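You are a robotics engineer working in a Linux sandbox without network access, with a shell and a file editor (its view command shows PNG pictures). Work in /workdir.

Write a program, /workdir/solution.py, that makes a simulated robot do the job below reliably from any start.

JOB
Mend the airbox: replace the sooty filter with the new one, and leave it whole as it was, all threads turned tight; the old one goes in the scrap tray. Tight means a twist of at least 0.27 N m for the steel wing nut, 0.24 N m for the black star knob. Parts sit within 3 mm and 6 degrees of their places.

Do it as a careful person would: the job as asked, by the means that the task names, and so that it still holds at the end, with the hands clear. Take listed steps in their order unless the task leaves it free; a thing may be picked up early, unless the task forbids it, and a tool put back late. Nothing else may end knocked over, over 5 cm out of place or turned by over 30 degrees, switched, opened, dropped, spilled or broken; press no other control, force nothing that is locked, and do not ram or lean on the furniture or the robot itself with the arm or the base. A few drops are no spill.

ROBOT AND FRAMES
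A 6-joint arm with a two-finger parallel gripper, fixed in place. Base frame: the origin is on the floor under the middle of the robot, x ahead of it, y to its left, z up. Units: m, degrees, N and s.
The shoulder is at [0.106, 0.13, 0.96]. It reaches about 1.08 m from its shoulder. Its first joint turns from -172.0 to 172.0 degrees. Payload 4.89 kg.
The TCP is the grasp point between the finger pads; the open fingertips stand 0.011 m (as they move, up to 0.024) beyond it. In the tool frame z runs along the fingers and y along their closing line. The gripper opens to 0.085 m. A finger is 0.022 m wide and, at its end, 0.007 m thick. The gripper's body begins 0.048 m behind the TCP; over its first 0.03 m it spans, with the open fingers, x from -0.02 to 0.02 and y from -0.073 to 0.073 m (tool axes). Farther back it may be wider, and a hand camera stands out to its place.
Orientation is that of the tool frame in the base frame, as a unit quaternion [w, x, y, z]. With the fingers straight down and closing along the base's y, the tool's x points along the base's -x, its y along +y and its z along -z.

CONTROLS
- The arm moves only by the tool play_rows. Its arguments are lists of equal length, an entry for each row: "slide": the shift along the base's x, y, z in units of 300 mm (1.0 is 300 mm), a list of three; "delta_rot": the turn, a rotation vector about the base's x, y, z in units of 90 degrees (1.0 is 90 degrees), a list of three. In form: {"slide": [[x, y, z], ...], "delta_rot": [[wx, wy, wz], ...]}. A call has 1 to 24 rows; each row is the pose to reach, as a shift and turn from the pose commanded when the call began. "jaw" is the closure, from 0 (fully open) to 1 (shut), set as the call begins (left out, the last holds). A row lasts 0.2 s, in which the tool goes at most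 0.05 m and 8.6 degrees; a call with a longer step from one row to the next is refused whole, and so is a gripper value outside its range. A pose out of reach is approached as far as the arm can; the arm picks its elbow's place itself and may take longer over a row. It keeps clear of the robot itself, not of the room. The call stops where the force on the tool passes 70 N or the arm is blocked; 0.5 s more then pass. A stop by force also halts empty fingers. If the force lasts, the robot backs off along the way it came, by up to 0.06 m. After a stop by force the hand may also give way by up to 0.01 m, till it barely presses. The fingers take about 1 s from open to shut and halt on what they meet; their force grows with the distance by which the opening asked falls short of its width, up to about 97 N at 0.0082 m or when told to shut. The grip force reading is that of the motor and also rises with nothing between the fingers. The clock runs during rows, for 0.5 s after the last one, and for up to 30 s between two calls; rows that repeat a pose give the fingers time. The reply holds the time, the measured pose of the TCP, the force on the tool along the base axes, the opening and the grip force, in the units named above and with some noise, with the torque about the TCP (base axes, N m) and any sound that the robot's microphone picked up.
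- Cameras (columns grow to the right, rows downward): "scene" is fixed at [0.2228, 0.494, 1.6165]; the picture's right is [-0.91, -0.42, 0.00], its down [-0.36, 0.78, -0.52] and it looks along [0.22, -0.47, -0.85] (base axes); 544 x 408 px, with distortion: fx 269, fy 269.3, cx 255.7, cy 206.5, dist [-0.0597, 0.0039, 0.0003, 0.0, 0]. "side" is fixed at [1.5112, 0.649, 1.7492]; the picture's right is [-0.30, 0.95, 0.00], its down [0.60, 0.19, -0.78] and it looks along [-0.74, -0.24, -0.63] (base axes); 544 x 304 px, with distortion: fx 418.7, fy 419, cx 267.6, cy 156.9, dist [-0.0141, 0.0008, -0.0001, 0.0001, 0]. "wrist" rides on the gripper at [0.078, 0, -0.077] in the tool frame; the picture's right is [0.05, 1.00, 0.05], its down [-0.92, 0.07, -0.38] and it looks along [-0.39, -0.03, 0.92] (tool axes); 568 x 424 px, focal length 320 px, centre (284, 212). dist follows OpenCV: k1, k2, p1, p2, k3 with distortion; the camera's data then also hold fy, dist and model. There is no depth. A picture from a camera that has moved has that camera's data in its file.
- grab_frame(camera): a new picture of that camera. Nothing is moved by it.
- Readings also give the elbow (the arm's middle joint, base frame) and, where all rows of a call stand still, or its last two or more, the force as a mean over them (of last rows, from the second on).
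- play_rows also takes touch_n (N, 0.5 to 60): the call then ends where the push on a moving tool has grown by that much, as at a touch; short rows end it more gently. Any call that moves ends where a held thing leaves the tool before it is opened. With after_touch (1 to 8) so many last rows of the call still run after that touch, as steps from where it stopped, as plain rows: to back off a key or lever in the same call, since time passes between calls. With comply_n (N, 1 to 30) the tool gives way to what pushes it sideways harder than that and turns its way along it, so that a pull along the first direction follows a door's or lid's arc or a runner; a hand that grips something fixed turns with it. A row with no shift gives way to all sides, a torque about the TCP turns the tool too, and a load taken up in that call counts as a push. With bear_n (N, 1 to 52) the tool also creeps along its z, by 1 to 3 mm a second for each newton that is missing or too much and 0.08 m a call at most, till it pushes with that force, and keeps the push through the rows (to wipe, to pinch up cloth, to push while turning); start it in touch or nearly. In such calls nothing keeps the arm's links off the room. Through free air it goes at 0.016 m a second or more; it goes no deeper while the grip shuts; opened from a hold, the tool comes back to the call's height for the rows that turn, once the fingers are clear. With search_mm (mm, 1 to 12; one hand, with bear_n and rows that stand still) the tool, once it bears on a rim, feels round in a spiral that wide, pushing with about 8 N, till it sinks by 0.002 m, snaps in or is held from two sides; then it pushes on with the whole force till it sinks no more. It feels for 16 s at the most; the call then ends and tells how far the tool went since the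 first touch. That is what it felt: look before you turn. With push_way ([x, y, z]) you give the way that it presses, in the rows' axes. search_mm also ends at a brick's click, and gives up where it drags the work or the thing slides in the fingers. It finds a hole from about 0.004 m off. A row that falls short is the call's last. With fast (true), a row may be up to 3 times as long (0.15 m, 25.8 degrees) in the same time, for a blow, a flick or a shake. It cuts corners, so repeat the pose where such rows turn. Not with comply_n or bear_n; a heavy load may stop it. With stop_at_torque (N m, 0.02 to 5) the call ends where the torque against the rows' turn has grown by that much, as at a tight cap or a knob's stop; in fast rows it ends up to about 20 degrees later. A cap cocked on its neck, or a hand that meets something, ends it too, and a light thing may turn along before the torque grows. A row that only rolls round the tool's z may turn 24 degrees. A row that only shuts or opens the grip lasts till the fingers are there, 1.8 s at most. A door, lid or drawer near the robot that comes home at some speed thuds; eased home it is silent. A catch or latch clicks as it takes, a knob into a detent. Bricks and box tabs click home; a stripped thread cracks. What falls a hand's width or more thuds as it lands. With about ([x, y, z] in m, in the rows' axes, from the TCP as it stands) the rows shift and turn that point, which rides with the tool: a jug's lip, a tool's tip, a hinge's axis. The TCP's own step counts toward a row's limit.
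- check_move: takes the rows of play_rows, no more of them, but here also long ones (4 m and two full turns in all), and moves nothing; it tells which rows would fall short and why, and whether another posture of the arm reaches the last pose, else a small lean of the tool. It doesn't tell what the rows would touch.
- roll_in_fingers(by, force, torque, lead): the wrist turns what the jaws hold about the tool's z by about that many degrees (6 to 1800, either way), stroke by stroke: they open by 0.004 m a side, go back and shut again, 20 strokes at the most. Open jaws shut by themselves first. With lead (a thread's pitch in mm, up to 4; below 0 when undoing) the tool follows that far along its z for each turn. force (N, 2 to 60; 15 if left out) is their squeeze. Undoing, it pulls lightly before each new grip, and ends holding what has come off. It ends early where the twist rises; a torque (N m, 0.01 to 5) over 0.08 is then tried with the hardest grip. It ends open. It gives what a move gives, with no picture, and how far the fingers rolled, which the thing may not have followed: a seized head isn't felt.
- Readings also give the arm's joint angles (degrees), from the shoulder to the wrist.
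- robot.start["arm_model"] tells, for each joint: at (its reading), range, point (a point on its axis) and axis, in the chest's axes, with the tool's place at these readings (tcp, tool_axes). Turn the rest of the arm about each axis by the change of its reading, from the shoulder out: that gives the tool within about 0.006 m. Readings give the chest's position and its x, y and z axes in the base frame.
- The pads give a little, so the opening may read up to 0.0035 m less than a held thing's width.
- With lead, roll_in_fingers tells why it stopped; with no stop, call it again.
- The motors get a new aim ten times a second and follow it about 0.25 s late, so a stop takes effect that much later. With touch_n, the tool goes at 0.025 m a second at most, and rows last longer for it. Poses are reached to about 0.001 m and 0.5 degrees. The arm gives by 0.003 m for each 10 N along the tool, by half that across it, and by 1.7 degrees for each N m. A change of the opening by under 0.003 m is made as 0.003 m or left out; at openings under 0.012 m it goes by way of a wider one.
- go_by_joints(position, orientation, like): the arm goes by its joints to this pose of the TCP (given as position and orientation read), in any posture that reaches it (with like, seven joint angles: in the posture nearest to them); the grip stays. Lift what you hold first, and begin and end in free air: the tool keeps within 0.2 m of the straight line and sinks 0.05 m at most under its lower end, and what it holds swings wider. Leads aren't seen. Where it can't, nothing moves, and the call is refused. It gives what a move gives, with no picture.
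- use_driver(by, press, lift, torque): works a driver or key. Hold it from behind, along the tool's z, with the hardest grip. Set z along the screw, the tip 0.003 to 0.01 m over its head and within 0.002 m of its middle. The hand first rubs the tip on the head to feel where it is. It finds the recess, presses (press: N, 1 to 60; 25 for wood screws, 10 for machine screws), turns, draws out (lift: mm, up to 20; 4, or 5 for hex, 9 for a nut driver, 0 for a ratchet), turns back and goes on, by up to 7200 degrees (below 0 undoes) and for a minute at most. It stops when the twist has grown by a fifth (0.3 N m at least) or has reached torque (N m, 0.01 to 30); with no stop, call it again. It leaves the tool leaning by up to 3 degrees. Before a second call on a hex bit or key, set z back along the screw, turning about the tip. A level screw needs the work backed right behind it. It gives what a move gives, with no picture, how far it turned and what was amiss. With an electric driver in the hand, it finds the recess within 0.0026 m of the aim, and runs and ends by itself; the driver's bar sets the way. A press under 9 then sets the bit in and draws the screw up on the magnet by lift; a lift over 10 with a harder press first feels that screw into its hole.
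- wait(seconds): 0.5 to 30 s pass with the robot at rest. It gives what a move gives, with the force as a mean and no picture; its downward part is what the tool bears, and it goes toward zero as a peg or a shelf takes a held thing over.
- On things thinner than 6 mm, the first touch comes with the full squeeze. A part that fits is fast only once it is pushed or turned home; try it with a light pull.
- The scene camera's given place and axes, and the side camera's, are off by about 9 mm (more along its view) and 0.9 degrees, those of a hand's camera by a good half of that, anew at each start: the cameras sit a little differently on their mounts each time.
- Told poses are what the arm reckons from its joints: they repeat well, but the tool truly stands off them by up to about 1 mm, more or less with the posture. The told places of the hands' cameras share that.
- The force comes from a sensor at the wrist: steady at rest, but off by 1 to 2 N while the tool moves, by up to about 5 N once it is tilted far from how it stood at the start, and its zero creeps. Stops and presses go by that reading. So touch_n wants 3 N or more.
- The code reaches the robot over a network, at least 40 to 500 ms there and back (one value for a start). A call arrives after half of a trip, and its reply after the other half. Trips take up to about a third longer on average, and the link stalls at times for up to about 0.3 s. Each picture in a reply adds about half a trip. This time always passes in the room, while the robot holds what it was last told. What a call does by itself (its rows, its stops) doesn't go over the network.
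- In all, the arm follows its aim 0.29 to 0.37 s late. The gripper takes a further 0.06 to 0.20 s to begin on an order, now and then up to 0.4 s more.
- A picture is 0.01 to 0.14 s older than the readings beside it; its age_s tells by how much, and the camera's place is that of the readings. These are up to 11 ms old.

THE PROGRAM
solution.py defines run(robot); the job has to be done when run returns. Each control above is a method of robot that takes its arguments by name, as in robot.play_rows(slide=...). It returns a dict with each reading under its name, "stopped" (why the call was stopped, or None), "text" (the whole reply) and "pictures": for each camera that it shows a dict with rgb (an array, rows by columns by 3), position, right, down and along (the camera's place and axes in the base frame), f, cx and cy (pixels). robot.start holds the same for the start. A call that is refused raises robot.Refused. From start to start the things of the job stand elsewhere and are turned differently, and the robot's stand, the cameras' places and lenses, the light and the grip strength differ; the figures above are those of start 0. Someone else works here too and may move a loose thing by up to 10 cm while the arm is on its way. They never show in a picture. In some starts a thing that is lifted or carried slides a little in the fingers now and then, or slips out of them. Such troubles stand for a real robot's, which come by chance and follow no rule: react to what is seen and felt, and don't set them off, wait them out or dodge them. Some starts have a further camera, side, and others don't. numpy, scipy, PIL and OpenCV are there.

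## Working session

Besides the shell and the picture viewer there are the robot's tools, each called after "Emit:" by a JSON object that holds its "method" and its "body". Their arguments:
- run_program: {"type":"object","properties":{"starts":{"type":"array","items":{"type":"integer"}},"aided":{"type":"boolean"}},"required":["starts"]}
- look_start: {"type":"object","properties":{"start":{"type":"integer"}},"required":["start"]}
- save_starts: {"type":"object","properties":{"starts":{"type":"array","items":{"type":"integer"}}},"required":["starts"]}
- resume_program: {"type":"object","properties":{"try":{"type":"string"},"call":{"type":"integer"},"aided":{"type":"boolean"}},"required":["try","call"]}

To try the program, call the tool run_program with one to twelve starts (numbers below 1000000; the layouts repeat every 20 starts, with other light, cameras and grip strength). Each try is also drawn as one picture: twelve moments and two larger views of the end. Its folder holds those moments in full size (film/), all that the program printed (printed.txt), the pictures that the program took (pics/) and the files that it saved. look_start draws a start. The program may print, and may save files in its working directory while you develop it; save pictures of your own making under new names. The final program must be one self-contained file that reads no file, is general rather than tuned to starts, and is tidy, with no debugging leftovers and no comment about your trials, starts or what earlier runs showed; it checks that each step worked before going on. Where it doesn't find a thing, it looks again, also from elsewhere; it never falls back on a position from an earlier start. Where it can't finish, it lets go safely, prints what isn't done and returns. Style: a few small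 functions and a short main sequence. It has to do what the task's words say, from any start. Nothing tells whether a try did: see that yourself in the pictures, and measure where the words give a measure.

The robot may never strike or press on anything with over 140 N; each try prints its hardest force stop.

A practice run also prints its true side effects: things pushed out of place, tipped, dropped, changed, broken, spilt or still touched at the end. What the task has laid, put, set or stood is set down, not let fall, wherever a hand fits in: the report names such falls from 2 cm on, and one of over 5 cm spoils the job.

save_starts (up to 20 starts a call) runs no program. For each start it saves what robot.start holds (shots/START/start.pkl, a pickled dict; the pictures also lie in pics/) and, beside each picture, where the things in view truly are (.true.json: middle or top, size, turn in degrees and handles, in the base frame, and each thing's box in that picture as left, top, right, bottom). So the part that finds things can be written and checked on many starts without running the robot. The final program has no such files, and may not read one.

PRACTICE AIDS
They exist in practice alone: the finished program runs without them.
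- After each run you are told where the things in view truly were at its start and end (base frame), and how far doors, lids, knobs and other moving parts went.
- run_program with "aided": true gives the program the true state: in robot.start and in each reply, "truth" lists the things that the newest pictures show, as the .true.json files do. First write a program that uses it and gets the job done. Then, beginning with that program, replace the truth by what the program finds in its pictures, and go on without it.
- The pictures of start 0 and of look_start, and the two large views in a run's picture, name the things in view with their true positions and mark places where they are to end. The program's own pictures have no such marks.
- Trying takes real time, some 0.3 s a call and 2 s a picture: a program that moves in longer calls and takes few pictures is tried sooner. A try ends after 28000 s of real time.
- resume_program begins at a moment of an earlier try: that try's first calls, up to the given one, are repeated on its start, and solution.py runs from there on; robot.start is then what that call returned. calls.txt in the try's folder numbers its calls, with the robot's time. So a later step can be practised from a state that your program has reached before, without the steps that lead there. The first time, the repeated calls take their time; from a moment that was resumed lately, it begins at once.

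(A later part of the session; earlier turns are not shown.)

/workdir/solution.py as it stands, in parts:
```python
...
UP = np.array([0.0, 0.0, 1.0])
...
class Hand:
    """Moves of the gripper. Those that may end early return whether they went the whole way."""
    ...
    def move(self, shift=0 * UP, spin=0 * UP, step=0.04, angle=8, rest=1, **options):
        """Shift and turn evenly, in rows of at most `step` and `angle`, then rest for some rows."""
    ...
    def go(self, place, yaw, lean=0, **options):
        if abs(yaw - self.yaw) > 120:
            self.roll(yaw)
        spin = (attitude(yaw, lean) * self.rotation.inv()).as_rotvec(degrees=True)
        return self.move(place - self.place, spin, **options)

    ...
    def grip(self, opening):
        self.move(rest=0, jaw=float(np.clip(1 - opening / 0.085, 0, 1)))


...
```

```bash
cd /workdir && ls && cat devtrace.py && cat lg.py && ls runs | tail -20
```

```text
__pycache__
chk.sh
crops.py
dev.py
devtrace.py
e1.py
e2.py
e3.py
e4.py
e5.py
e6.py
e7.py
ed.py
lg.py
lib.py
lib2.py
mk.sh
mont.py
montage.py
mounts.pkl
mv.py
p0_head.py
p1_view.py
p2_parts.py
p3_hand.py
p4_find.py
p5_job.py
pics
runs
se.py
shots
sl.py
slides.py
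solution.py
st.py
start0
t1.py
t10.py
t11.py
t12.py
t13.py
t14.py
t15.py
t16.py
t17.py
t18.py
t19.py
t2.py
t20.py
t21.py
t3.py
t4.py
t5.py
t6.py
t7.py
t8.py
t9.py
truths.py
v
x1.py
yw.py


# ======== development layer (not part of the final program) ========
import pickle as _pk, traceback as _tb, time as _time
_LOG = []; _T = {}; _OUT = []; _D = [0]; _H = [None]; _N = [0]
_NAMES = {'star knob': 'black star knob', 'hood': 'yellow airbox hood', 'wing nut': 'steel wing nut', 'new filter': 'new filter', 'sooty filter': 'sooty filter'}
def _f(x):
    if isinstance(x, Part): return x.name
    if isinstance(x, Pose): return 'P[%.1f %.1f %.1f|%.1f %.1f y%.0f]' % (*(x.top * 1000), *x.values[3:6])
    if isinstance(x, np.ndarray): return str(np.round(x, 4).tolist()) if x.size < 9 else '..'
    if isinstance(x, (float, np.floating)): return '%.4g' % x
    if isinstance(x, tuple): return '(' + ','.join(map(_f, x)) + ')'
    if x is None or isinstance(x, (bool, int, str, np.integer, np.bool_)): return str(x)
    return '.'
def _say(s): _OUT.append('%4d %5.0f %s%s' % (_N[0], _H[0].reading['time_s'], ' ' * _D[0], s))
class _Spy:
    def __init__(s, r): s.r = r; s.start = r.start; s.Refused = r.Refused
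    def __getattr__(s, name):
        def call(**k):
            L = getattr(s.r, name)(**k); _N[0] += 1
            if name == 'grab_frame':
                _T.clear(); _T.update({t['name']: t for t in L.get('truth', [])})
                _pk.dump(dict(L, mount=_H[0].mount, state={a: b for a, b in _H[0].reading.items() if a != 'pictures'}), open('snap_%04d.pkl' % _N[0], 'wb'))
            else:
                _LOG.append((_N[0], {a: (b[-1] + [len(b)] if a in ('slide', 'delta_rot') else b) for a, b in k.items()}, {a: b for a, b in L.items() if a not in ('pictures', 'truth')}))
                if L['stopped'] and 'as much as was asked' not in L['stopped']: _say('STOP ' + L['stopped'][:110])
                if 'out of reach' in L['text']: _say('REACH')
                for line in L['text'].split('\n'):
                    if any(w in line.lower() for w in ('sound', 'heard', 'thud', 'crack')): _say('SOUND ' + line[:100])
            return L
        return call
_ag = agreement; _A = [0]
def agreement(v, o, p, shifts=np.zeros((1, 3))):
    s = _ag(v, o, p, shifts)
    if len(s) == 1: _A[0] = max(_A[0], float(s[0]))
    return s
def _wrap(fn, name, brief):
    def w(*a, **k):
        head = name + ' ' + ' '.join(_f(x) for x in a if not isinstance(x, (Job, Hand))); _A[0] = 0
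        part = next((x for x in a if isinstance(x, Part)), a[0].held if a and isinstance(a[0], Job) else None)
        if not brief: _say(head)
        _D[0] += 1; n0 = len(_LOG)
        try: r = fn(*a, **k)
        except Exception as e: _D[0] -= 1; _say('%s !! %r %.2f' % (name, e, _A[0])); raise
        _D[0] -= 1; extra = ' a=%.2f' % _A[0] if _A[0] else ''
        t = _T.get(_NAMES[part.name]) if part else None
        if isinstance(r, Pose) and t: extra += ' err %s tilt %s' % (np.round((r.top - np.r_[t['centre'][:2], t['foot_top_z'][1]]) * 1000, 1).tolist(), t['tilt'])
        if name == 'see_held': extra += ' in ' + _f(a[0].in_hand) + ' F%.0f' % _H[0].reading['finger_force']
        if name == 'draw_tight': extra += ' ' + ' '.join('%.0f' % (100 * (L['moment'][2] - a[2])) for _, _, L in _LOG[n0:]) + ' open %s F%.0f' % (_H[0].reading['opening'], _H[0].reading['finger_force'])
        if name == 'survey': extra += ' size %.4f %.4f rear %.0f bench %.4f mount %s' % (a[0].wide, a[0].tall, a[0].rear, a[0].bench, _f(_H[0].mount))
        if brief or r is not None or name == 'survey': _say((head if brief else name) + ' -> ' + _f(r) + extra)
        return r
    return w
for _n in 'survey find pick_up set_down unscrew screw_on slip_on remove refit back_off stand_up'.split():
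    if hasattr(Job, _n): setattr(Job, _n, _wrap(getattr(Job, _n), _n, False))
for _n in 'best_way on_bench on_stud free_spot tray_spot see_held draw_tight grasp'.split(): setattr(Job, _n, _wrap(getattr(Job, _n), _n, True))
for _n in 'spot_airbox adjust_camera feel_top locate_knob measure_hood'.split(): globals()[_n] = _wrap(globals()[_n], _n, True)
_hi = Hand.__init__
def _init(s, r): _hi(s, r); _H[0] = s
Hand.__init__ = _init
_run = run
def run(robot):
    try: _run(_Spy(robot))
    except Exception: print(_tb.format_exc()[-900:])
    finally:
        open('trace.txt', 'w').write('\n'.join(_OUT) + '\n'); _pk.dump(_LOG, open('log.pkl', 'wb'))
import pickle,sys,numpy as np
from scipy.spatial.transform import Rotation as R
LOG=pickle.load(open(sys.argv[1]+'/log.pkl','rb'))
for n,k,L in LOG:
    if int(sys.argv[2])<=n<=int(sys.argv[3]):
        w,x,y,z=L['orientation']; v=R.from_quat([x,y,z,w]).apply([-1,0,0]); s=k.pop('slide',[0]*4); d=k.pop('delta_rot',[0]*4)
        print(n,L['time_s'],np.round(np.array(s[:3])*300,1).tolist(),round(d[2]*90),{a:round(b,2) for a,b in k.items()},'->',L['position'],'y%.0f'%np.degrees(np.arctan2(v[1],v[0])),'F',L.get('mean force',L['force']),'Mz',L['moment'][2],L['opening'],L['finger_force'],(L['stopped'] or '')[11:50])
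021_start22
021_start25
021_start28
021_start35
021_start45
021_start46
021_start47
021_start58
022_start40
022_start41
022_start43
022_start44
022_start48
022_start49
022_start50
022_start51
022_start52
022_start53
022_start54
022_start55
```

```bash
cd /workdir && python3 lg.py 022_start43 535 600 | cut -c1-220; cat runs/022_start43/printed.txt | tail; ls runs/022_start43
```

```text
The airbox is mended.
calls.txt
film
film.png
log.pkl
pics
printed.txt
snap_0001.pkl
snap_0003.pkl
snap_0005.pkl
snap_0007.pkl
snap_0009.pkl
snap_0012.pkl
snap_0020.pkl
snap_0023.pkl
snap_0027.pkl
snap_0040.pkl
snap_0043.pkl
snap_0047.pkl
snap_0050.pkl
snap_0057.pkl
snap_0064.pkl
snap_0071.pkl
snap_0078.pkl
snap_0085.pkl
snap_0092.pkl
snap_0099.pkl
snap_0106.pkl
snap_0113.pkl
snap_0121.pkl
snap_0125.pkl
snap_0131.pkl
snap_0135.pkl
snap_0139.pkl
snap_0144.pkl
snap_0148.pkl
snap_0154.pkl
snap_0158.pkl
snap_0162.pkl
snap_0169.pkl
snap_0171.pkl
snap_0178.pkl
snap_0185.pkl
snap_0192.pkl
snap_0199.pkl
snap_0206.pkl
snap_0213.pkl
snap_0220.pkl
snap_0227.pkl
snap_0235.pkl
snap_0239.pkl
snap_0245.pkl
snap_0249.pkl
snap_0252.pkl
snap_0256.pkl
snap_0261.pkl
snap_0265.pkl
snap_0271.pkl
snap_0275.pkl
snap_0280.pkl
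snap_0285.pkl
snap_0288.pkl
snap_0292.pkl
snap_0297.pkl
snap_0303.pkl
snap_0308.pkl
snap_0311.pkl
snap_0314.pkl
snap_0317.pkl
snap_0324.pkl
snap_0331.pkl
snap_0338.pkl
snap_0345.pkl
snap_0352.pkl
snap_0359.pkl
snap_0366.pkl
snap_0368.pkl
snap_0377.pkl
snap_0379.pkl
snap_0388.pkl
snap_0390.pkl
snap_0399.pkl
snap_0401.pkl
snap_0410.pkl
snap_0412.pkl
snap_0433.pkl
snap_0438.pkl
snap_0443.pkl
snap_0446.pkl
snap_0450.pkl
snap_0455.pkl
snap_0461.pkl
snap_0466.pkl
snap_0472.pkl
snap_0477.pkl
snap_0480.pkl
snap_0483.pkl
snap_0486.pkl
snap_0493.pkl
snap_0500.pkl
snap_0507.pkl
snap_0514.pkl
snap_0521.pkl
snap_0528.pkl
snap_0537.pkl
snap_0546.pkl
snap_0555.pkl
snap_0589.pkl
solution.py
trace.txtTraceback (most recent call last):
  File "/workdir/lg.py", line 3, in <module>
    LOG=pickle.load(open(sys.argv[1]+'/log.pkl','rb'))
                    ~~~~^^^^^^^^^^^^^^^^^^^^^^^^^^^^^
FileNotFoundError: [Errno 2] No such file or directory: '022_start43/log.pkl'
```

```bash
cd /workdir && python3 lg.py runs/022_start43 535 600 | cut -c1-200; tail -32 runs/022_start43/trace.txt | cut -c1-220; cat x1.py
```

```text
535 954.1 [0.0, 0.0, 0.0] -79 {'stop_at_torque': 0.09} -> [0.4261, 0.4241, 0.8505] y-75 F [0.5, -0.1, 3.4] Mz 0.04 0.0296 45.8 
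536 955.4 [0.0, 0.0, 0.0] 0 {'jaw': 0.5} -> [0.4257, 0.4238, 0.85] y-75 F [1.17, 0.12, 0.78] Mz 0.01 0.0425 0.1 
538 958.9 [0.0, 0.0, 0.0] 253 {} -> [0.4258, 0.4238, 0.85] y178 F [0.9, -0.7, 0.4] Mz -0.01 0.0425 0.1 
539 960.4 [0.5, 0.1, -0.0] 0 {} -> [0.4258, 0.4238, 0.85] y178 F [1.02, -0.53, 0.21] Mz 0.0 0.0425 0.0 
540 962.7 [0.0, 0.0, 0.0] 0 {'jaw': 0.72} -> [0.4258, 0.4239, 0.8501] y178 F [0.86, -0.23, 0.2] Mz 0.0 0.0296 45.8 
541 963.6 [-0.0, -0.0, -1.0] 0 {} -> [0.4258, 0.4239, 0.8501] y178 F [0.3, -0.8, 2.7] Mz 0.01 0.0296 45.5 
542 968.7 [0.0, 0.0, 0.0] -87 {'stop_at_torque': 0.09} -> [0.426, 0.4241, 0.8498] y91 F [0.6, -0.3, 2.4] Mz 0.03 0.0296 45.0 
543 974.0 [0.0, 0.0, 0.0] -87 {'stop_at_torque': 0.09} -> [0.4262, 0.424, 0.8496] y4 F [0.9, 0.0, 2.6] Mz 0.02 0.0296 45.9 
544 978.9 [0.0, 0.0, 0.0] -79 {'stop_at_torque': 0.09} -> [0.4264, 0.4238, 0.8493] y-75 F [1.3, -0.1, 3.1] Mz 0.02 0.0296 45.6 
545 980.2 [0.0, 0.0, 0.0] 0 {'jaw': 0.5} -> [0.4261, 0.4238, 0.8483] y-75 F [0.93, 0.02, 0.7] Mz 0.0 0.0425 0.1 
547 983.7 [0.0, 0.0, 0.0] 252 {} -> [0.4262, 0.4238, 0.8482] y177 F [0.9, -0.1, 0.0] Mz 0.0 0.0425 0.2 
548 985.2 [0.1, 0.1, 0.8] 0 {} -> [0.427, 0.424, 0.8492] y177 F [0.68, 0.26, 0.44] Mz -0.01 0.0425 0.1 
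549 987.5 [0.0, 0.0, 0.0] 0 {'jaw': 0.72} -> [0.4271, 0.4238, 0.8493] y177 F [0.77, 0.07, 0.73] Mz -0.01 0.0296 45.4 
550 988.4 [-0.0, -0.0, -1.0] 0 {} -> [0.4271, 0.4238, 0.8493] y177 F [0.3, 0.7, 3.3] Mz 0.0 0.0296 44.8 
551 995.2 [0.0, 0.0, 0.0] -87 {'stop_at_torque': 0.09} -> [0.4264, 0.4232, 0.8491] y91 F [-1.7, -4.2, 3.3] Mz 0.03 0.0296 45.5 
552 1000.3 [0.0, 0.0, 0.0] -87 {'stop_at_torque': 0.09} -> [0.4253, 0.424, 0.8489] y4 F [-1.6, -0.7, 0.7] Mz 0.01 0.0296 45.7 
553 1005.2 [0.0, 0.0, 0.0] -79 {'stop_at_torque': 0.09} -> [0.4258, 0.4248, 0.8486] y-75 F [-0.3, 3.5, 0.5] Mz 0.03 0.0296 45.6 
554 1006.6 [0.0, 0.0, 0.0] 0 {'jaw': 0.5} -> [0.4264, 0.4239, 0.8486] y-75 F [1.11, 1.41, -0.76] Mz -0.01 0.0425 0.1 
556 1010.0 [0.0, 0.0, 0.0] 253 {} -> [0.4263, 0.4238, 0.8485] y179 F [1.1, 0.1, 0.8] Mz 0.0 0.0425 0.1 
557 1011.5 [-0.0, 0.1, -0.1] 0 {} -> [0.4263, 0.4238, 0.8484] y179 F [1.25, 0.47, 0.8] Mz -0.01 0.0425 0.0 
558 1013.8 [0.0, 0.0, 0.0] 0 {'jaw': 0.72} -> [0.4263, 0.424, 0.8485] y179 F [1.17, 0.6, 0.96] Mz -0.03 0.0296 45.6 
559 1014.7 [-0.0, -0.0, -1.0] 0 {} -> [0.4263, 0.424, 0.8485] y179 F [0.7, 0.3, 3.6] Mz -0.01 0.0296 46.0 
560 1021.5 [0.0, 0.0, 0.0] -87 {'stop_at_torque': 0.09} -> [0.4262, 0.4238, 0.8483] y92 F [-3.8, 0.0, 4.9] Mz 0.07 0.0296 45.8 
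561 1022.7 [0.0, 0.0, 0.0] -87 {'stop_at_torque': 0.09} -> [0.4261, 0.4238, 0.8483] y86 F [-0.7, -0.6, 1.8] Mz -0.01 0.0296 45.7 row 3: the torque grew by the amount as
562 1024.3 [0.0, 0.0, 0.0] 0 {'jaw': 1.0} -> [0.4261, 0.4238, 0.8483] y86 F [0.2, 0.29, 2.06] Mz -0.03 0.0296 74.7 
563 1025.5 [0.0, 0.0, 0.0] -2 {} -> [0.4261, 0.4238, 0.8483] y84 F [3.9, 4.5, 0.1] Mz 0.09 0.0296 75.2 
564 1026.7 [0.0, 0.0, 0.0] -2 {} -> [0.4261, 0.4238, 0.8483] y82 F [-0.6, -3.0, 3.3] Mz -0.07 0.0296 75.0 
565 1027.8 [0.0, 0.0, 0.0] -2 {} -> [0.4261, 0.4238, 0.8483] y80 F [-6.4, -4.1, 7.4] Mz -0.01 0.0296 74.5 
566 1028.9 [0.0, 0.0, 0.0] -2 {} -> [0.426, 0.4238, 0.8483] y78 F [4.0, -2.1, 0.3] Mz -0.09 0.0296 75.5 
567 1030.1 [0.0, 0.0, 0.0] -2 {} -> [0.4261, 0.4237, 0.8483] y76 F [7.0, 4.0, -0.3] Mz 0.12 0.0296 75.1 
568 1031.2 [0.0, 0.0, 0.0] -2 {} -> [0.426, 0.4238, 0.8482] y74 F [5.2, 2.8, -0.1] Mz -0.1 0.0296 75.4 
569 1032.4 [0.0, 0.0, 0.0] -2 {} -> [0.426, 0.4237, 0.8482] y72 F [4.4, 3.1, 0.4] Mz -0.04 0.0296 75.7 
570 1033.5 [0.0, 0.0, 0.0] -2 {} -> [0.426, 0.4237, 0.8481] y70 F [4.3, -1.4, 0.1] Mz -0.16 0.0296 74.9 
571 1034.6 [0.0, 0.0, 0.0] -2 {} -> [0.4262, 0.4235, 0.8479] y68 F [10.4, 3.4, -2.1] Mz -0.07 0.0296 74.9 
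572 1035.8 [0.0, 0.0, 0.0] -2 {} -> [0.4261, 0.4235, 0.8478] y66 F [9.7, 3.3, -1.7] Mz -0.02 0.0296 75.7 
573 1036.9 [0.0, 0.0, 0.0] -2 {} -> [0.4262, 0.4235, 0.8477] y64 F [-0.3, 2.5, 0.7] Mz 0.29 0.0296 75.1 
574 1038.0 [0.0, 0.0, 0.0] -2 {} -> [0.4261, 0.4235, 0.8476] y62 F [7.8, -0.3, 0.1] Mz -0.17 0.0296 75.3 
575 1039.2 [0.0, 0.0, 0.0] -2 {} -> [0.4261, 0.4236, 0.8475] y60 F [2.7, -1.9, 0.2] Mz -0.12 0.0296 75.8 
576 1040.3 [0.0, 0.0, 0.0] -2 {} -> [0.4261, 0.4236, 0.8474] y58 F [0.2, -2.5, 2.4] Mz -0.01 0.0296 75.5 
577 1041.4 [0.0, 0.0, 0.0] -2 {} -> [0.4259, 0.4237, 0.8473] y56 F [-4.5, 2.0, 0.4] Mz 0.4 0.0296 75.0 
578 1042.6 [0.0, 0.0, 0.0] -2 {} -> [0.4259, 0.4237, 0.8471] y54 F [-1.5, -1.9, 1.4] Mz 0.23 0.0296 75.3 
579 1043.7 [0.0, 0.0, 0.0] -2 {} -> [0.4259, 0.4237, 0.847] y52 F [1.5, -2.2, 1.4] Mz 0.11 0.0296 75.1 
580 1044.9 [0.0, 0.0, 0.0] -2 {} -> [0.4259, 0.4237, 0.847] y50 F [0.9, 3.9, 0.1] Mz 0.22 0.0296 74.8 
581 1046.0 [0.0, 0.0, 0.0] -2 {} -> [0.4258, 0.4237, 0.847] y48 F [2.3, -3.3, 0.6] Mz 0.06 0.0296 75.1 
582 1047.1 [0.0, 0.0, 0.0] -2 {} -> [0.4258, 0.4237, 0.8469] y46 F [0.9, -3.1, 0.0] Mz 0.11 0.0296 75.3 
583 1048.3 [0.0, 0.0, 0.0] -2 {} -> [0.4258, 0.4237, 0.8469] y44 F [1.3, -3.9, 0.3] Mz 0.4 0.0299 74.7 
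584 1049.6 [0.0, 0.0, 0.0] 0 {'jaw': 0.5} -> [0.4262, 0.4237, 0.8482] y44 F [0.86, -0.4, -0.81] Mz -0.02 0.0432 0.0 
585 1050.8 [0.0, 0.0, 40.0] 0 {} -> [0.4268, 0.4239, 0.8883] y44 F [0.6, 0.3, 0.0] Mz 0.0 0.0432 0.0 
586 1054.5 [-0.5, -0.0, 2.2] 112 {} -> [0.4259, 0.4237, 0.8904] y156 F [1.1, 0.6, -1.2] Mz 0.0 0.0432 0.0 
587 1055.7 [0.4, 0.2, -5.9] 0 {} -> [0.4259, 0.4235, 0.8844] y156 F [0.4, -0.2, 0.0] Mz 0.0 0.0432 0.0 
588 1057.4 [0.0, 0.0, 0.0] 0 {'jaw': 0.0} -> [0.426, 0.4235, 0.8844] y156 F [0.5, -0.27, 0.08] Mz 0.01 0.0847 0.1 
590 1058.5 [0.0, 0.0, 0.0] 0 {'jaw': 0.0} -> [0.426, 0.4235, 0.8844] y156 F [0.47, -0.28, 0.08] Mz 0.0 0.0847 0.1 
591 1059.8 [0.0, 0.0, 76.1] 0 {} -> [0.4258, 0.4236, 0.961] y156 F [1.1, -0.4, 0.1] Mz 0.0 0.0847 0.2 
 443   780  slip_on hood
 446   784   see_held  -> P[426.5 424.1 926.1|-0.2 -0.4 y-0] a=0.83 in P[-0.4 -0.0 -3.1|0.0 0.3 y-150] F29
 450   794   see_held  -> P[426.7 423.9 822.8|-0.1 0.1 y-0] a=0.81 in P[-0.7 -0.1 -3.3|0.2 -0.2 y-150] F29
 455   799  on_stud hood -> P[426.9 423.7 823.9|-0.1 0.4 y-1] a=0.85
 455   799 refit star knob
 455   799  pick_up star knob
 455   799   best_way star knob [0.3923, 0.2519, 0.6966] .. -> (155.2,0)
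 461   809   on_bench star knob . . 0.02 -> None a=0.11
 461   809   find star knob
 466   815    on_bench star knob . .. 0.04 -> P[333.0 234.0 691.9|0.0 0.0 y-97] a=0.81
 466   815   best_way star knob [0.333, 0.234, 0.6919] .. -> (155.1,0)
 472   832   on_bench star knob . . 0.02 -> P[332.2 233.0 697.0|0.0 0.0 y-97] a=0.84
 475   838   grasp star knob 154.9 0 -> None
 477   841  see_held  -> P[332.0 232.9 883.1|-0.4 0.0 y-97] a=0.77 in P[0.4 -0.0 -8.5|0.0 0.1 y108] F77
 477   841  slip_on star knob
 480   845   see_held  -> P[426.6 423.6 863.7|-0.3 -0.5 y-86] a=0.74 in P[0.3 0.1 -8.3|0.2 0.2 y108] F76
 483   848   see_held  -> P[426.4 423.6 846.7|-0.2 -0.1 y-86] a=0.75 in P[0.1 0.3 -8.2|-0.0 0.4 y108] F77
 484   851  screw_on star knob
 486   853   on_stud star knob -> P[426.3 423.9 845.6|0.0 0.0 y33] a=0.92
 493   866   on_stud star knob -> P[426.3 423.9 845.3|0.0 0.0 y-3] a=0.90
 500   878   on_stud star knob -> P[426.3 423.9 844.5|0.0 0.0 y34] a=0.92
 507   892   on_stud star knob -> P[426.3 423.9 843.7|0.0 0.0 y-3] a=0.89
 514   904   on_stud star knob -> P[426.3 423.9 843.1|0.0 0.0 y34] a=0.92
 521   918   on_stud star knob -> P[426.3 423.9 842.5|0.0 0.0 y-5] a=0.88
 528   930   on_stud star knob -> P[426.3 423.9 842.0|0.0 0.0 y36] a=0.92
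 537   955   on_stud star knob -> P[426.3 423.9 841.3|0.0 0.0 y-2] a=0.89
 546   980   on_stud star knob -> P[426.3 423.9 840.4|0.0 0.0 y33] a=0.92
 555  1007   on_stud star knob -> P[426.3 423.9 839.7|0.0 0.0 y-1] a=0.92
 561  1022   STOP stopped in row 3: the torque grew by the amount asked; the commanded pose is now the measured one
 583  1048   draw_tight star knob -0.01 -> True -2 10 -6 0 -8 13 -9 -3 -15 -6 -1 30 -16 -11 0 41 24 12 23 7 12 41 open 0.0299 F75
 589  1057  on_stud star knob -> P[426.3 423.9 839.8|0.0 0.0 y9] a=0.77
 589  1057 back_off 
def run(robot):
    h=Hand(robot); h.go(np.array([.45,.35,1.2]),130)
    out=[]
    for z in (0.75,0.9,1.02,1.14):
        row=[]
        for b in range(10,85,10):
            P=[at_height(r*heading(b),z) for r in np.arange(0.56,0.25,-0.02)]
            L=robot.check_move(slide=[((p-h.place)/.3).tolist() for p in P],delta_rot=[[0,0,0]]*len(P))
            import re
            m=re.search(r'rows? (\d+)',L['text']); row.append('%d'%(58-2*int(m.group(1))) if m else '--')
            if m and not out: out=[L['text'][:200],list(L)]
        print(z,' '.join(row))
    print(out)
```

```bash
cd /workdir && grep -h 'draw_tight' runs/022*/trace.txt runs/019*/trace.txt | cut -c12-200
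```

```text
  draw_tight wing nut 0 -> True 28 30 38 36 46 open 0.0145 F62
  draw_tight star knob 0.01 -> True 10 16 12 -8 12 6 -13 35 37 open 0.0308 F59
  draw_tight wing nut 0.03 -> True 30 31 42 45 open 0.0137 F33
  draw_tight star knob 0.02 -> True -2 14 14 12 13 20 15 23 28 39 37 open 0.0288 F39
  draw_tight wing nut 0 -> True 21 30 30 30 40 32 41 open 0.0139 F77
  draw_tight star knob -0.01 -> True -2 10 -6 0 -8 13 -9 -3 -15 -6 -1 30 -16 -11 0 41 24 12 23 7 12 41 open 0.0299 F75
  draw_tight wing nut 0 -> True 29 38 35 43 open 0.0157 F72
  draw_tight star knob -0.02 -> True 0 1 16 11 18 16 31 18 36 open 0.0325 F70
  draw_tight wing nut -0.03 -> True 25 28 31 33 38 42 open 0.012 F86
  draw_tight star knob -0.02 -> True -9 12 -7 16 3 2 -26 30 31 10 29 31 48 open 0.0263 F84
  draw_tight wing nut -0.03 -> True 32 33 43 51 open 0.014 F72
  draw_tight star knob -0.05 -> True 5 14 22 25 24 35 21 39 open 0.03 F71
  draw_tight wing nut 0.02 -> True 27 30 34 42 open 0.0136 F64
  draw_tight star knob 0.03 -> True 2 8 16 15 8 16 25 28 12 33 36 38 open 0.0297 F62
  draw_tight wing nut 0.01 -> True 31 31 38 44 open 0.0139 F94
  draw_tight star knob 0.01 -> True -18 11 17 22 14 -7 -1 -3 4 30 40 23 22 40 open 0.03 F92
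  draw_tight wing nut -0.01 -> True 33 36 37 42 open 0.0149 F74
  draw_tight star knob 0.04 -> True 16 -4 20 -6 1 7 30 35 41 open 0.0313 F71
  draw_tight wing nut 0 -> True 8 21 25 24 28 31 38 38 36 46 open 0.0123 F39
  draw_tight star knob 0 -> True 4 11 9 18 23 23 14 23 26 27 32 31 31 31 51 open 0.0276 F38
  draw_tight wing nut -0.02 -> True 29 32 37 40 40 47 open 0.0124 F50
  draw_tight star knob 0 -> True 1 11 14 17 18 21 18 21 28 34 27 38 open 0.0269 F49
  draw_tight wing nut -0.01 -> True 33 41 45 open 0.0143 F58
  draw_tight star knob 0 -> True 0 11 12 15 19 28 34 34 41 open 0.0304 F57
  draw_tight wing nut 0 -> True 34 37 40 44 open 0.014 F83
  draw_tight star knob 0.01 -> True 4 22 24 31 19 8 36 47 open 0.0296 F81
  draw_tight wing nut 0.01 -> True 30 30 33 32 33 42 45 open 0.0156 F31
  draw_tight star knob 0 -> True 6 6 9 16 18 7 26 22 17 24 22 38 42 open 0.0323 F30
  draw_tight wing nut 0 -> True 31 35 37 39 44 open 0.0149 F30
  draw_tight star knob 0.01 -> True 2 15 18 18 22 20 24 38 34 open 0.0304 F30
  draw_tight wing nut 0 -> True 10 23 13 30 43 50 open 0.0136 F64
  draw_tight star knob 0 -> True 9 -7 5 -1 13 18 28 28 2 -13 -5 33 35 5 48 open 0.0296 F63
  draw_tight wing nut 0 -> True 28 30 22 33 44 48 open 0.0119 F98
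  draw_tight star knob 0.02 -> True -9 -10 16 20 6 27 20 -6 0 13 7 35 24 39 open 0.0269 F95
  draw_tight wing nut -0.03 -> True 29 30 30 32 43 49 open 0.0137 F78
  draw_tight star knob -0.01 -> True -6 2 5 5 7 13 5 14 12 10 16 13 19 20 18 24 26 20 34 23 22 27 25 42 open 0.0292 F77
  draw_tight wing nut 0 -> True 23 16 26 26 32 39 51 open 0.0137 F64
  draw_tight star knob 0 -> True -2 8 11 13 16 18 17 20 17 35 42 open 0.0292 F62
  draw_tight wing nut -0.01 -> True 13 25 21 29 37 31 63 open 0.0167 F31
  draw_tight star knob 0 -> True 0 16 -8 11 27 18 22 11 38 42 open 0.0338 F30
  draw_tight wing nut -0.01 -> True 34 30 40 57 open 0.0149 F88
  draw_tight star knob 0.02 -> True 3 3 11 14 20 5 1 9 5 8 24 23 19 20 32 35 21 23 34 38 open 0.0314 F94
```

```bash
cd /workdir && cat > x1.py <<'EOF'


def run(robot):
    h=Hand(robot); w=h.reading['opening']-0.013
    def ty():
        L=robot.grab_frame(camera='wrist')
        t=[t for t in L['truth'] if 'knob' in t['name']][0]
        return t
    t=ty(); print({k:v for k,v in t.items() if k!='box'})
    key=[k for k in t if 'turn' in k or 'yaw' in k][0]
    def mz(n):
        v=[]
        for _ in range(n): h.move(rest=0); v.append(h.twist)
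        return np.array(v)
    idle=mz(4).mean(); y0=h.yaw
    h.grip(w-0.003); print('F',h.reading['finger_force'],'idle',idle, 'turn', ty()[key])
    for i in range(7):
        h.move(spin=-1*UP,angle=1,rest=0); v=mz(4)-idle
        print('fw %.0f'%(h.yaw-y0), 'mean %.2f sd %.2f'%(v.mean(),v.std()), h.reading['opening'], ty()[key])
    h.grip(0); h.move(spin=50*UP,angle=3); h.grip(w+0.01); h.grip(w-0.003)
    for i in range(18):
        h.move(spin=-3*UP,angle=1,rest=0); v=mz(3)-idle
        print('re %.0f'%(h.yaw-y0), 'mean %.2f sd %.2f'%(v.mean(),v.std()), h.reading['opening'], ty()[key])
EOF
cat p[0-3]_*.py x1.py > solution.py; for s in 40 48 51; do grep draw_tight runs/022_start$s/trace.txt | cut -c1-40; done
```

```text
 490   874   draw_tight wing nut 0 -> Tr
 619  1120   draw_tight star knob 0.01 -
 461   964   draw_tight wing nut -0.03 -
 590  1240   draw_tight star knob -0.02 
 409   741   draw_tight wing nut 0.01 ->
 532   970   draw_tight star knob 0.01 -
```

Emit:
{"method": "resume_program", "body": {"try": "022_start43", "call": 584, "aided": true}}

```text
start 43: the program ran to its end; ended at 1174 s after 143 calls; force stops 0; side effects: af knob is still touched; picture: runs/023_start43/film.png
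truly, at the start (base frame, m): new filter middle [0.669, 0.396, 0.705], turned -86.0 degrees; yellow airbox hood middle [0.426, 0.424, 0.782], turned 45.0 degrees; black star knob middle [0.426, 0.424, 0.832], turned -9.0 degrees; scrap top [0.592, 0.58, 0.684], turned 57.0 degrees; door lever middle [-0.197, 0.435, 0.997], turned to -0.0 degrees (shut 0.0, open 40.0); airbox leaflet middle [0.272, 0.635, 0.81], turned 36.0 degrees
truly, at the end (base frame, m): new filter middle [0.427, 0.424, 0.765], turned -79.0 degrees; yellow airbox hood middle [0.427, 0.424, 0.781], turned 44.0 degrees; black star knob middle [0.426, 0.424, 0.831], turned -143.0 degrees; sooty filter middle [0.592, 0.581, 0.709], turned 45.0 degrees; scrap top [0.592, 0.58, 0.684], turned 57.0 degrees; airbox leaflet middle [0.272, 0.635, 0.81], turned 36.0 degrees; scrap tray middle [0.592, 0.58, 0.696], turned 57.0 degrees; gold friction plate middle [0.764, 0.647, 0.684], turned 80.0 degrees
truly, parts that move: door lever turns from 0 (shut) to 40 (open) degrees: -0 at the start, -0 to -0 on the way, -0 at the end
{'name': 'black star knob', 'centre': [0.426, 0.424, 0.831], 'size': [0.031, 0.03, 0.017], 'yaw': -135.0, 'tilt': 0, 'foot_top_z': [0.822, 0.84]}
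F 20.7 idle -0.005 turn -135.0
fw -1 mean 0.21 sd 0.04 0.0299 -135.0
fw -2 mean 0.36 sd 0.13 0.0299 -136.0
fw -2 mean 0.30 sd 0.08 0.0299 -137.0
fw -4 mean 0.24 sd 0.10 0.0299 -138.0
fw -5 mean 0.39 sd 0.11 0.0299 -138.0
fw -6 mean 0.38 sd 0.11 0.0299 -139.0
fw -7 mean 0.32 sd 0.08 0.0299 -140.0
re 40 mean 0.04 sd 0.05 0.0299 -95.0
re 37 mean 0.04 sd 0.05 0.0299 -98.0
re 34 mean 0.04 sd 0.06 0.0299 -101.0
re 31 mean 0.09 sd 0.10 0.0299 -104.0
re 28 mean 0.07 sd 0.09 0.0299 -107.0
re 25 mean 0.17 sd 0.05 0.0299 -110.0
re 22 mean 0.17 sd 0.12 0.0299 -113.0
re 19 mean 0.11 sd 0.06 0.0299 -116.0
re 16 mean 0.19 sd 0.12 0.0299 -118.0
re 13 mean 0.28 sd 0.04 0.0299 -122.0
re 10 mean 0.28 sd 0.11 0.0299 -124.0
re 7 mean 0.29 sd 0.12 0.0299 -127.0
re 5 mean 0.36 sd 0.05 0.0299 -130.0
re 1 mean 0.31 sd 0.06 0.0299 -132.0
re -1 mean 0.34 sd 0.09 0.0299 -135.0
re -5 mean 0.40 sd 0.12 0.0299 -138.0
re -7 mean 0.39 sd 0.14 0.0299 -140.0
re -10 mean 0.38 sd 0.07 0.0303 -143.0
```

```bash
cd /workdir; grep 'draw_tight star' runs/019*/trace.txt runs/016*/trace.txt| grep -E 'F(2|3)[0-9]$' | cut -c1-60; cat > x1.py <<'EOF'


def run(robot):
    h=Hand(robot)
    def ty():
        L=robot.grab_frame(camera='wrist')
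        return [t for t in L['truth'] if 'knob' in t['name']][0]['yaw']
    def mz(n):
        v=[]
        for _ in range(n):
            h.move(rest=0); v.append(h.twist)
            if 'crack' in h.reading['text']: print('CRACK')
        return np.array(v)
    y0=h.yaw; t0=ty(); v=mz(12); print('F',h.reading['finger_force'],'at end: mean %.2f sd %.2f'%(v.mean(),v.std()), v)
    for i in range(12):
        h.move(spin=-3*UP,angle=1,rest=0)
        if 'crack' in h.reading['text']: print('CRACK')
        v=mz(5)
        print('%.0f'%(h.yaw-y0), 'mean %.2f sd %.2f'%(v.mean(),v.std()), h.reading['opening'], ty()-t0)
EOF
cat p[0-3]_*.py x1.py > solution.py
```

```text
runs/019_start24/trace.txt: 567   966   draw_tight star knob
runs/019_start29/trace.txt: 539  1002   draw_tight star knob
runs/019_start58/trace.txt: 540   947   draw_tight star knob
runs/016_start31/trace.txt: 517  1009   draw_tight star knob
runs/016_start33/trace.txt: 492   833   draw_tight star knob
```

Emit:
{"method": "resume_program", "body": {"try": "019_start29", "call": 539, "aided": true}}

```text
start 29: the program ran to its end; ended at 1101 s after 97 calls; force stops 0; side effects: af knob is still touched; picture: runs/024_start29/film.png
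truly, at the start (base frame, m): new filter middle [0.662, 0.469, 0.774], turned -1.0 degrees; yellow airbox hood middle [0.438, 0.469, 0.857], turned 50.0 degrees; black star knob middle [0.438, 0.469, 0.916], turned -116.0 degrees; scrap top [0.591, 0.605, 0.75], turned 72.0 degrees
truly, at the end (base frame, m): new filter middle [0.439, 0.469, 0.838], turned -2.0 degrees; yellow airbox hood middle [0.438, 0.469, 0.857], turned 50.0 degrees; black star knob middle [0.438, 0.469, 0.914], turned 92.0 degrees; sooty filter middle [0.592, 0.606, 0.778], turned 50.0 degrees; scrap top [0.591, 0.605, 0.75], turned 72.0 degrees; scrap tray middle [0.591, 0.605, 0.761], turned 72.0 degrees; airbox leaflet middle [0.274, 0.679, 0.886], turned 52.0 degrees; gold friction plate middle [0.722, 0.739, 0.75], turned 76.0 degrees
F 30.9 at end: mean 0.16 sd 0.08 [0.19 0.08 0.19 0.27 0.1  0.07 0.24 0.31 0.13 0.06 0.17 0.16]
-3 mean 0.27 sd 0.06 0.0304 -3.0
-7 mean 0.17 sd 0.13 0.0304 -6.0
-10 mean 0.34 sd 0.07 0.0304 -9.0
-12 mean 0.24 sd 0.21 0.0304 -11.0
-15 mean 0.24 sd 0.25 0.0304 -14.0
-18 mean 0.23 sd 0.13 0.0308 -15.0
-21 mean 0.18 sd 0.10 0.0312 -16.0
-25 mean 0.20 sd 0.10 0.0312 -16.0
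-28 mean 0.14 sd 0.09 0.0316 -16.0
-30 mean 0.08 sd 0.14 0.0316 -17.0
-34 mean 0.04 sd 0.08 0.0316 -17.0
-37 mean 0.08 sd 0.14 0.0316 -17.0
```

Emit:
{"method": "resume_program", "body": {"try": "019_start24", "call": 567, "aided": true}}

```text
start 24: the program ran to its end; ended at 1046 s after 97 calls; force stops 0; side effects: af knob is still touched; picture: runs/025_start24/film.png
truly, at the start (base frame, m): new filter middle [0.705, 0.436, 0.882], turned -62.0 degrees; yellow airbox hood middle [0.493, 0.44, 0.968], turned 38.0 degrees; black star knob middle [0.493, 0.44, 1.023], turned 63.0 degrees; scrap top [0.597, 0.588, 0.86], turned 33.0 degrees
truly, at the end (base frame, m): new filter middle [0.492, 0.44, 0.95], turned -68.0 degrees; yellow airbox hood middle [0.493, 0.44, 0.968], turned 38.0 degrees; black star knob middle [0.493, 0.44, 1.022], turned 78.0 degrees; sooty filter middle [0.597, 0.59, 0.887], turned 38.0 degrees; scrap top [0.597, 0.588, 0.86], turned 33.0 degrees; scrap tray middle [0.597, 0.588, 0.872], turned 33.0 degrees; airbox leaflet middle [0.355, 0.656, 1.007], turned 39.0 degrees; gold friction plate middle [0.854, 0.54, 0.86], turned 94.0 degrees
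F 30.4 at end: mean 0.13 sd 0.15 [ 0.27  0.07  0.13  0.03  0.3  -0.04  0.31 -0.08  0.38  0.    0.14  0.03]
-3 mean 0.16 sd 0.14 0.0323 -3.0
-6 mean 0.20 sd 0.13 0.0326 -6.0
-9 mean 0.29 sd 0.16 0.0326 -8.0
-12 mean 0.22 sd 0.12 0.0326 -11.0
-15 mean 0.33 sd 0.13 0.0326 -13.0
-18 mean 0.32 sd 0.10 0.0333 -14.0
-21 mean 0.16 sd 0.07 0.0337 -14.0
-24 mean 0.17 sd 0.08 0.0337 -15.0
-27 mean 0.16 sd 0.11 0.034 -15.0
-31 mean 0.06 sd 0.10 0.034 -15.0
-34 mean 0.03 sd 0.10 0.034 -15.0
-37 mean 0.03 sd 0.13 0.034 -15.0
```

Emit:
{"method": "resume_program", "body": {"try": "022_start51", "call": 532, "aided": true}}

```text
start 51: the program ran to its end; ended at 1057 s after 97 calls; force stops 0; side effects: af knob is still touched; picture: runs/026_start51/film.png
truly, at the start (base frame, m): new filter middle [0.531, 0.619, 0.806], turned 31.0 degrees; yellow airbox hood middle [0.352, 0.618, 0.889], turned 51.0 degrees; black star knob middle [0.352, 0.618, 0.944], turned 51.0 degrees; scrap top [0.46, 0.826, 0.783], turned 35.0 degrees
truly, at the end (base frame, m): new filter middle [0.352, 0.618, 0.87], turned 24.0 degrees; yellow airbox hood middle [0.352, 0.618, 0.889], turned 52.0 degrees; black star knob middle [0.352, 0.618, 0.944], turned 90.0 degrees; sooty filter middle [0.458, 0.828, 0.811], turned -24.0 degrees; scrap top [0.46, 0.826, 0.783], turned 35.0 degrees; scrap tray middle [0.46, 0.826, 0.794], turned 35.0 degrees; airbox leaflet middle [0.115, 0.783, 0.923], turned 47.0 degrees; gold friction plate middle [0.626, 0.828, 0.783], turned 93.0 degrees
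F 91.8 at end: mean 0.17 sd 0.17 [ 0.14  0.13  0.    0.32  0.43 -0.06  0.28  0.26  0.14  0.38 -0.15  0.19]
-3 mean 0.17 sd 0.25 0.0295 -4.0
-7 mean 0.19 sd 0.24 0.0295 -7.0
-9 mean 0.20 sd 0.14 0.03 -9.0
-12 mean 0.20 sd 0.12 0.03 -12.0
-15 mean 0.41 sd 0.12 0.03 -15.0
-18 mean 0.31 sd 0.11 0.03 -18.0
-21 mean 0.49 sd 0.10 0.03 -20.0
-24 mean 0.42 sd 0.11 0.03 -23.0
-27 mean 0.50 sd 0.11 0.03 -26.0
-30 mean 0.52 sd 0.02 0.03 -29.0
-33 mean 0.52 sd 0.09 0.03 -31.0
-36 mean 0.55 sd 0.08 0.03 -34.0
```

```bash
cd /workdir; cat > x1.py <<'EOF'


def run(robot):
    h=Hand(robot); w=h.reading['opening']
    def ty():
        L=robot.grab_frame(camera='wrist')
        return [t for t in L['truth'] if 'knob' in t['name']][0]['yaw']
    def mz(n,tag):
        v=[]
        for _ in range(n):
            h.move(rest=0); v.append([h.twist,*h.reading['force'],*h.reading['mean force']])
            if 'crack' in h.reading['text']: print('CRACK')
        v=np.array(v)
        print(tag,'F%.0f'%h.reading['finger_force'],h.reading['opening'],'z',h.place[2],'Mz',(v[:,0]*100).round().astype(int).tolist(),'sdF',v[:,1:4].std(0).round(1),'mF',v[:,4:].mean(0).round(1),ty())
    print(h.reading['text'][:600])
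    h.grip(w+.013); mz(6,'open'); p=h.place; y=h.yaw
    for dz,dy,sq in ((0,0,.0015),(0,0,.004),(0,0,.03),(.005,0,.004),(.005,0,.03),(.009,0,.03),(0,18,.03),(0,36,.03)):
        h.go(p+dz*UP,y+dy,rest=3); h.grip(w-sq); mz(10,'dz %.3f dy %d'%(dz,dy)); h.grip(w+.013)
    h.go(p,y,rest=3); h.grip(0)
    for i in range(8):
        h.move(spin=15*UP,angle=4); mz(8,'undo %d'%(15*i+15))
EOF
cat p[0-3]_*.py x1.py > solution.py
```

```text
(no output)
```

Emit:
{"method": "resume_program", "body": {"try": "022_start51", "call": 532, "aided": true}}

```text
start 51: the program ran to its end; ended at 1177 s after 202 calls; force stops 0; side effects: af knob is still touched; af knob was turned back after it was tightened; picture: runs/027_start51/film.png
truly, at the start (base frame, m): new filter middle [0.531, 0.619, 0.806], turned 31.0 degrees; yellow airbox hood middle [0.352, 0.618, 0.889], turned 51.0 degrees; black star knob middle [0.352, 0.618, 0.944], turned 51.0 degrees; scrap top [0.46, 0.826, 0.783], turned 35.0 degrees
truly, at the end (base frame, m): yellow airbox hood middle [0.352, 0.618, 0.889], turned 52.0 degrees; black star knob middle [0.352, 0.618, 0.945], turned -117.0 degrees; sooty filter middle [0.458, 0.828, 0.811], turned -24.0 degrees; scrap top [0.46, 0.826, 0.783], turned 35.0 degrees; scrap tray middle [0.46, 0.826, 0.794], turned 35.0 degrees; airbox leaflet middle [0.115, 0.783, 0.923], turned 47.0 degrees; gold friction plate middle [0.626, 0.828, 0.783], turned 93.0 degrees
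time_s: 970.1
position: [0.3521, 0.6181, 0.9603]
orientation: [0.0, -0.131, 0.991, 0.001]
force: [0.0, -1.7, -0.1]
moment: [0.26, 0.52, 0.41]
opening: 0.03
finger_force: 92.1
joint angles: [53.4, 28.2, 0.0, 81.5, 109.7, 89.9, 38.4]
elbow: [0.174, 0.1662, 1.334]
joints allow a turn about the tool's z of: [130.0, -210.0]
chest position: [0.0, 0.0002, 0.96]
chest axes: [[1.0, 0.0, 0.0], [0.0, 1.0, -0.0001], [0.0, 0.0001, 1.0]]
open F0 0.0432 z 0.9603 Mz [-1, 0, -1, 0, -1, 0] sdF [0.1 0.1 0.1] mF [ 0.6  0.3 -0.1] 124.0
dz 0.000 dy 0 F70 0.03 z 0.9611 Mz [0, 1, 4, 1, 1, -6, 1, 6, -2, 4] sdF [0.3 1.1 0.3] mF [ 0.4  0.1 -0. ] 124.0
dz 0.000 dy 0 F35 0.03 z 0.96 Mz [-6, -3, -5, -6, -7, -6, -7, -11, -8, -9] sdF [0.2 0.5 0.6] mF [0.7 0.3 0.7] 124.0
dz 0.000 dy 0 F93 0.0295 z 0.9605 Mz [-16, 39, 28, 16, 38, -5, 33, -19, 43, -8] sdF [0.4 2.1 1. ] mF [0.3 0.4 0.9] 124.0
dz 0.005 dy 0 F34 0.03 z 0.9652 Mz [17, -17, 10, 16, -9, 10, -9, -2, 2, -4] sdF [0.4 1.2 0.8] mF [ 0.4  0.8 -0.1] 124.0
dz 0.005 dy 0 F94 0.0295 z 0.9649 Mz [39, 29, 39, 32, 37, 23, 22, 23, 6, -15] sdF [0.8 3.  0.9] mF [0.  0.1 0.9] 124.0
dz 0.009 dy 0 F93 0.0295 z 0.9689 Mz [3, 39, 26, 30, 45, 36, 37, -2, -22, -11] sdF [0.7 2.2 0.8] mF [ 0.4 -0.   0.9] 124.0
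dz 0.000 dy 18 F94 0.0312 z 0.9601 Mz [33, 21, 33, -27, -29, 16, 10, 36, 31, -33] sdF [0.5 1.9 1.1] mF [-0.1  0.5  0.3] 124.0
dz 0.000 dy 36 F93 0.0295 z 0.9599 Mz [-7, 57, 43, -21, -14, -24, 1, -28, 20, 23] sdF [0.7 2.  0.7] mF [-0.6  0.8  0.3] 124.0
undo 15 F94 0.0295 z 0.9602 Mz [-21, 21, -16, 21, -16, 22, -14, 17] sdF [1.1 5.  1.2] mF [0.4 0.5 0.4] 138.0
undo 30 F94 0.0295 z 0.9602 Mz [9, -1, 3, -6, 4, -5, 6, 3] sdF [1.1 1.1 0.1] mF [ 0.5  0.9 -0.3] 153.0
undo 45 F93 0.0295 z 0.9602 Mz [0, 0, 0, 0, 0, 0, -1, 1] sdF [0.1 0.1 0.1] mF [ 0.5  0.3 -0.3] 168.0
undo 60 F94 0.0295 z 0.9602 Mz [-2, -2, -2, -1, -2, -3, -2, -2] sdF [0.1 0.1 0.1] mF [-0.1  0.1 -0.6] -177.0
undo 75 F94 0.0295 z 0.9603 Mz [1, 1, 2, 1, 1, 1, 2, 1] sdF [0.1 0.1 0.1] mF [ 0.   0.4 -0.2] -162.0
undo 90 F94 0.0295 z 0.9604 Mz [0, 1, 2, 1, 1, 2, 1, 1] sdF [0.1 0.1 0.1] mF [ 0.5 -0.1 -0.2] -147.0
undo 105 F94 0.0295 z 0.9605 Mz [-1, 0, -1, 0, -1, -1, 0, 0] sdF [0.1 0.1 0.1] mF [ 0.4 -0.3 -0.5] -132.0
undo 120 F93 0.0295 z 0.9605 Mz [1, 1, 0, 1, 1, 1, 1, 0] sdF [0.1 0.1 0.1] mF [ 0.9 -0.2 -0.2] -117.0
```

```bash
cd /workdir; cat > x1.py <<'EOF'


def run(robot):
    h=Hand(robot); name='knob' if h.reading['opening']>.02 else 'nut'
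    def ty():
        L=robot.grab_frame(camera='wrist')
        return [t for t in L['truth'] if name in t['name']][0]['yaw']
    def mz(n):
        v=[]
        for _ in range(n):
            h.move(rest=0); v.append(h.twist)
            if 'crack' in h.reading['text']: print('CRACK')
        return (np.array(v)*100).round().astype(int).tolist()
    y0=h.yaw; t0=ty(); print('F',h.reading['finger_force'],mz(10), y0-h.middle)
    for i in range(12):
        h.move(spin=-(10 if name=='knob' else 5)*UP,angle=2,rest=0)
        if 'crack' in h.reading['text']: print('CRACK')
        print('%.0f'%(h.yaw-y0), mz(6), h.reading['opening'], ty()-t0)
EOF
cat p[0-3]_*.py x1.py > solution.py
```

```text
(no output)
```

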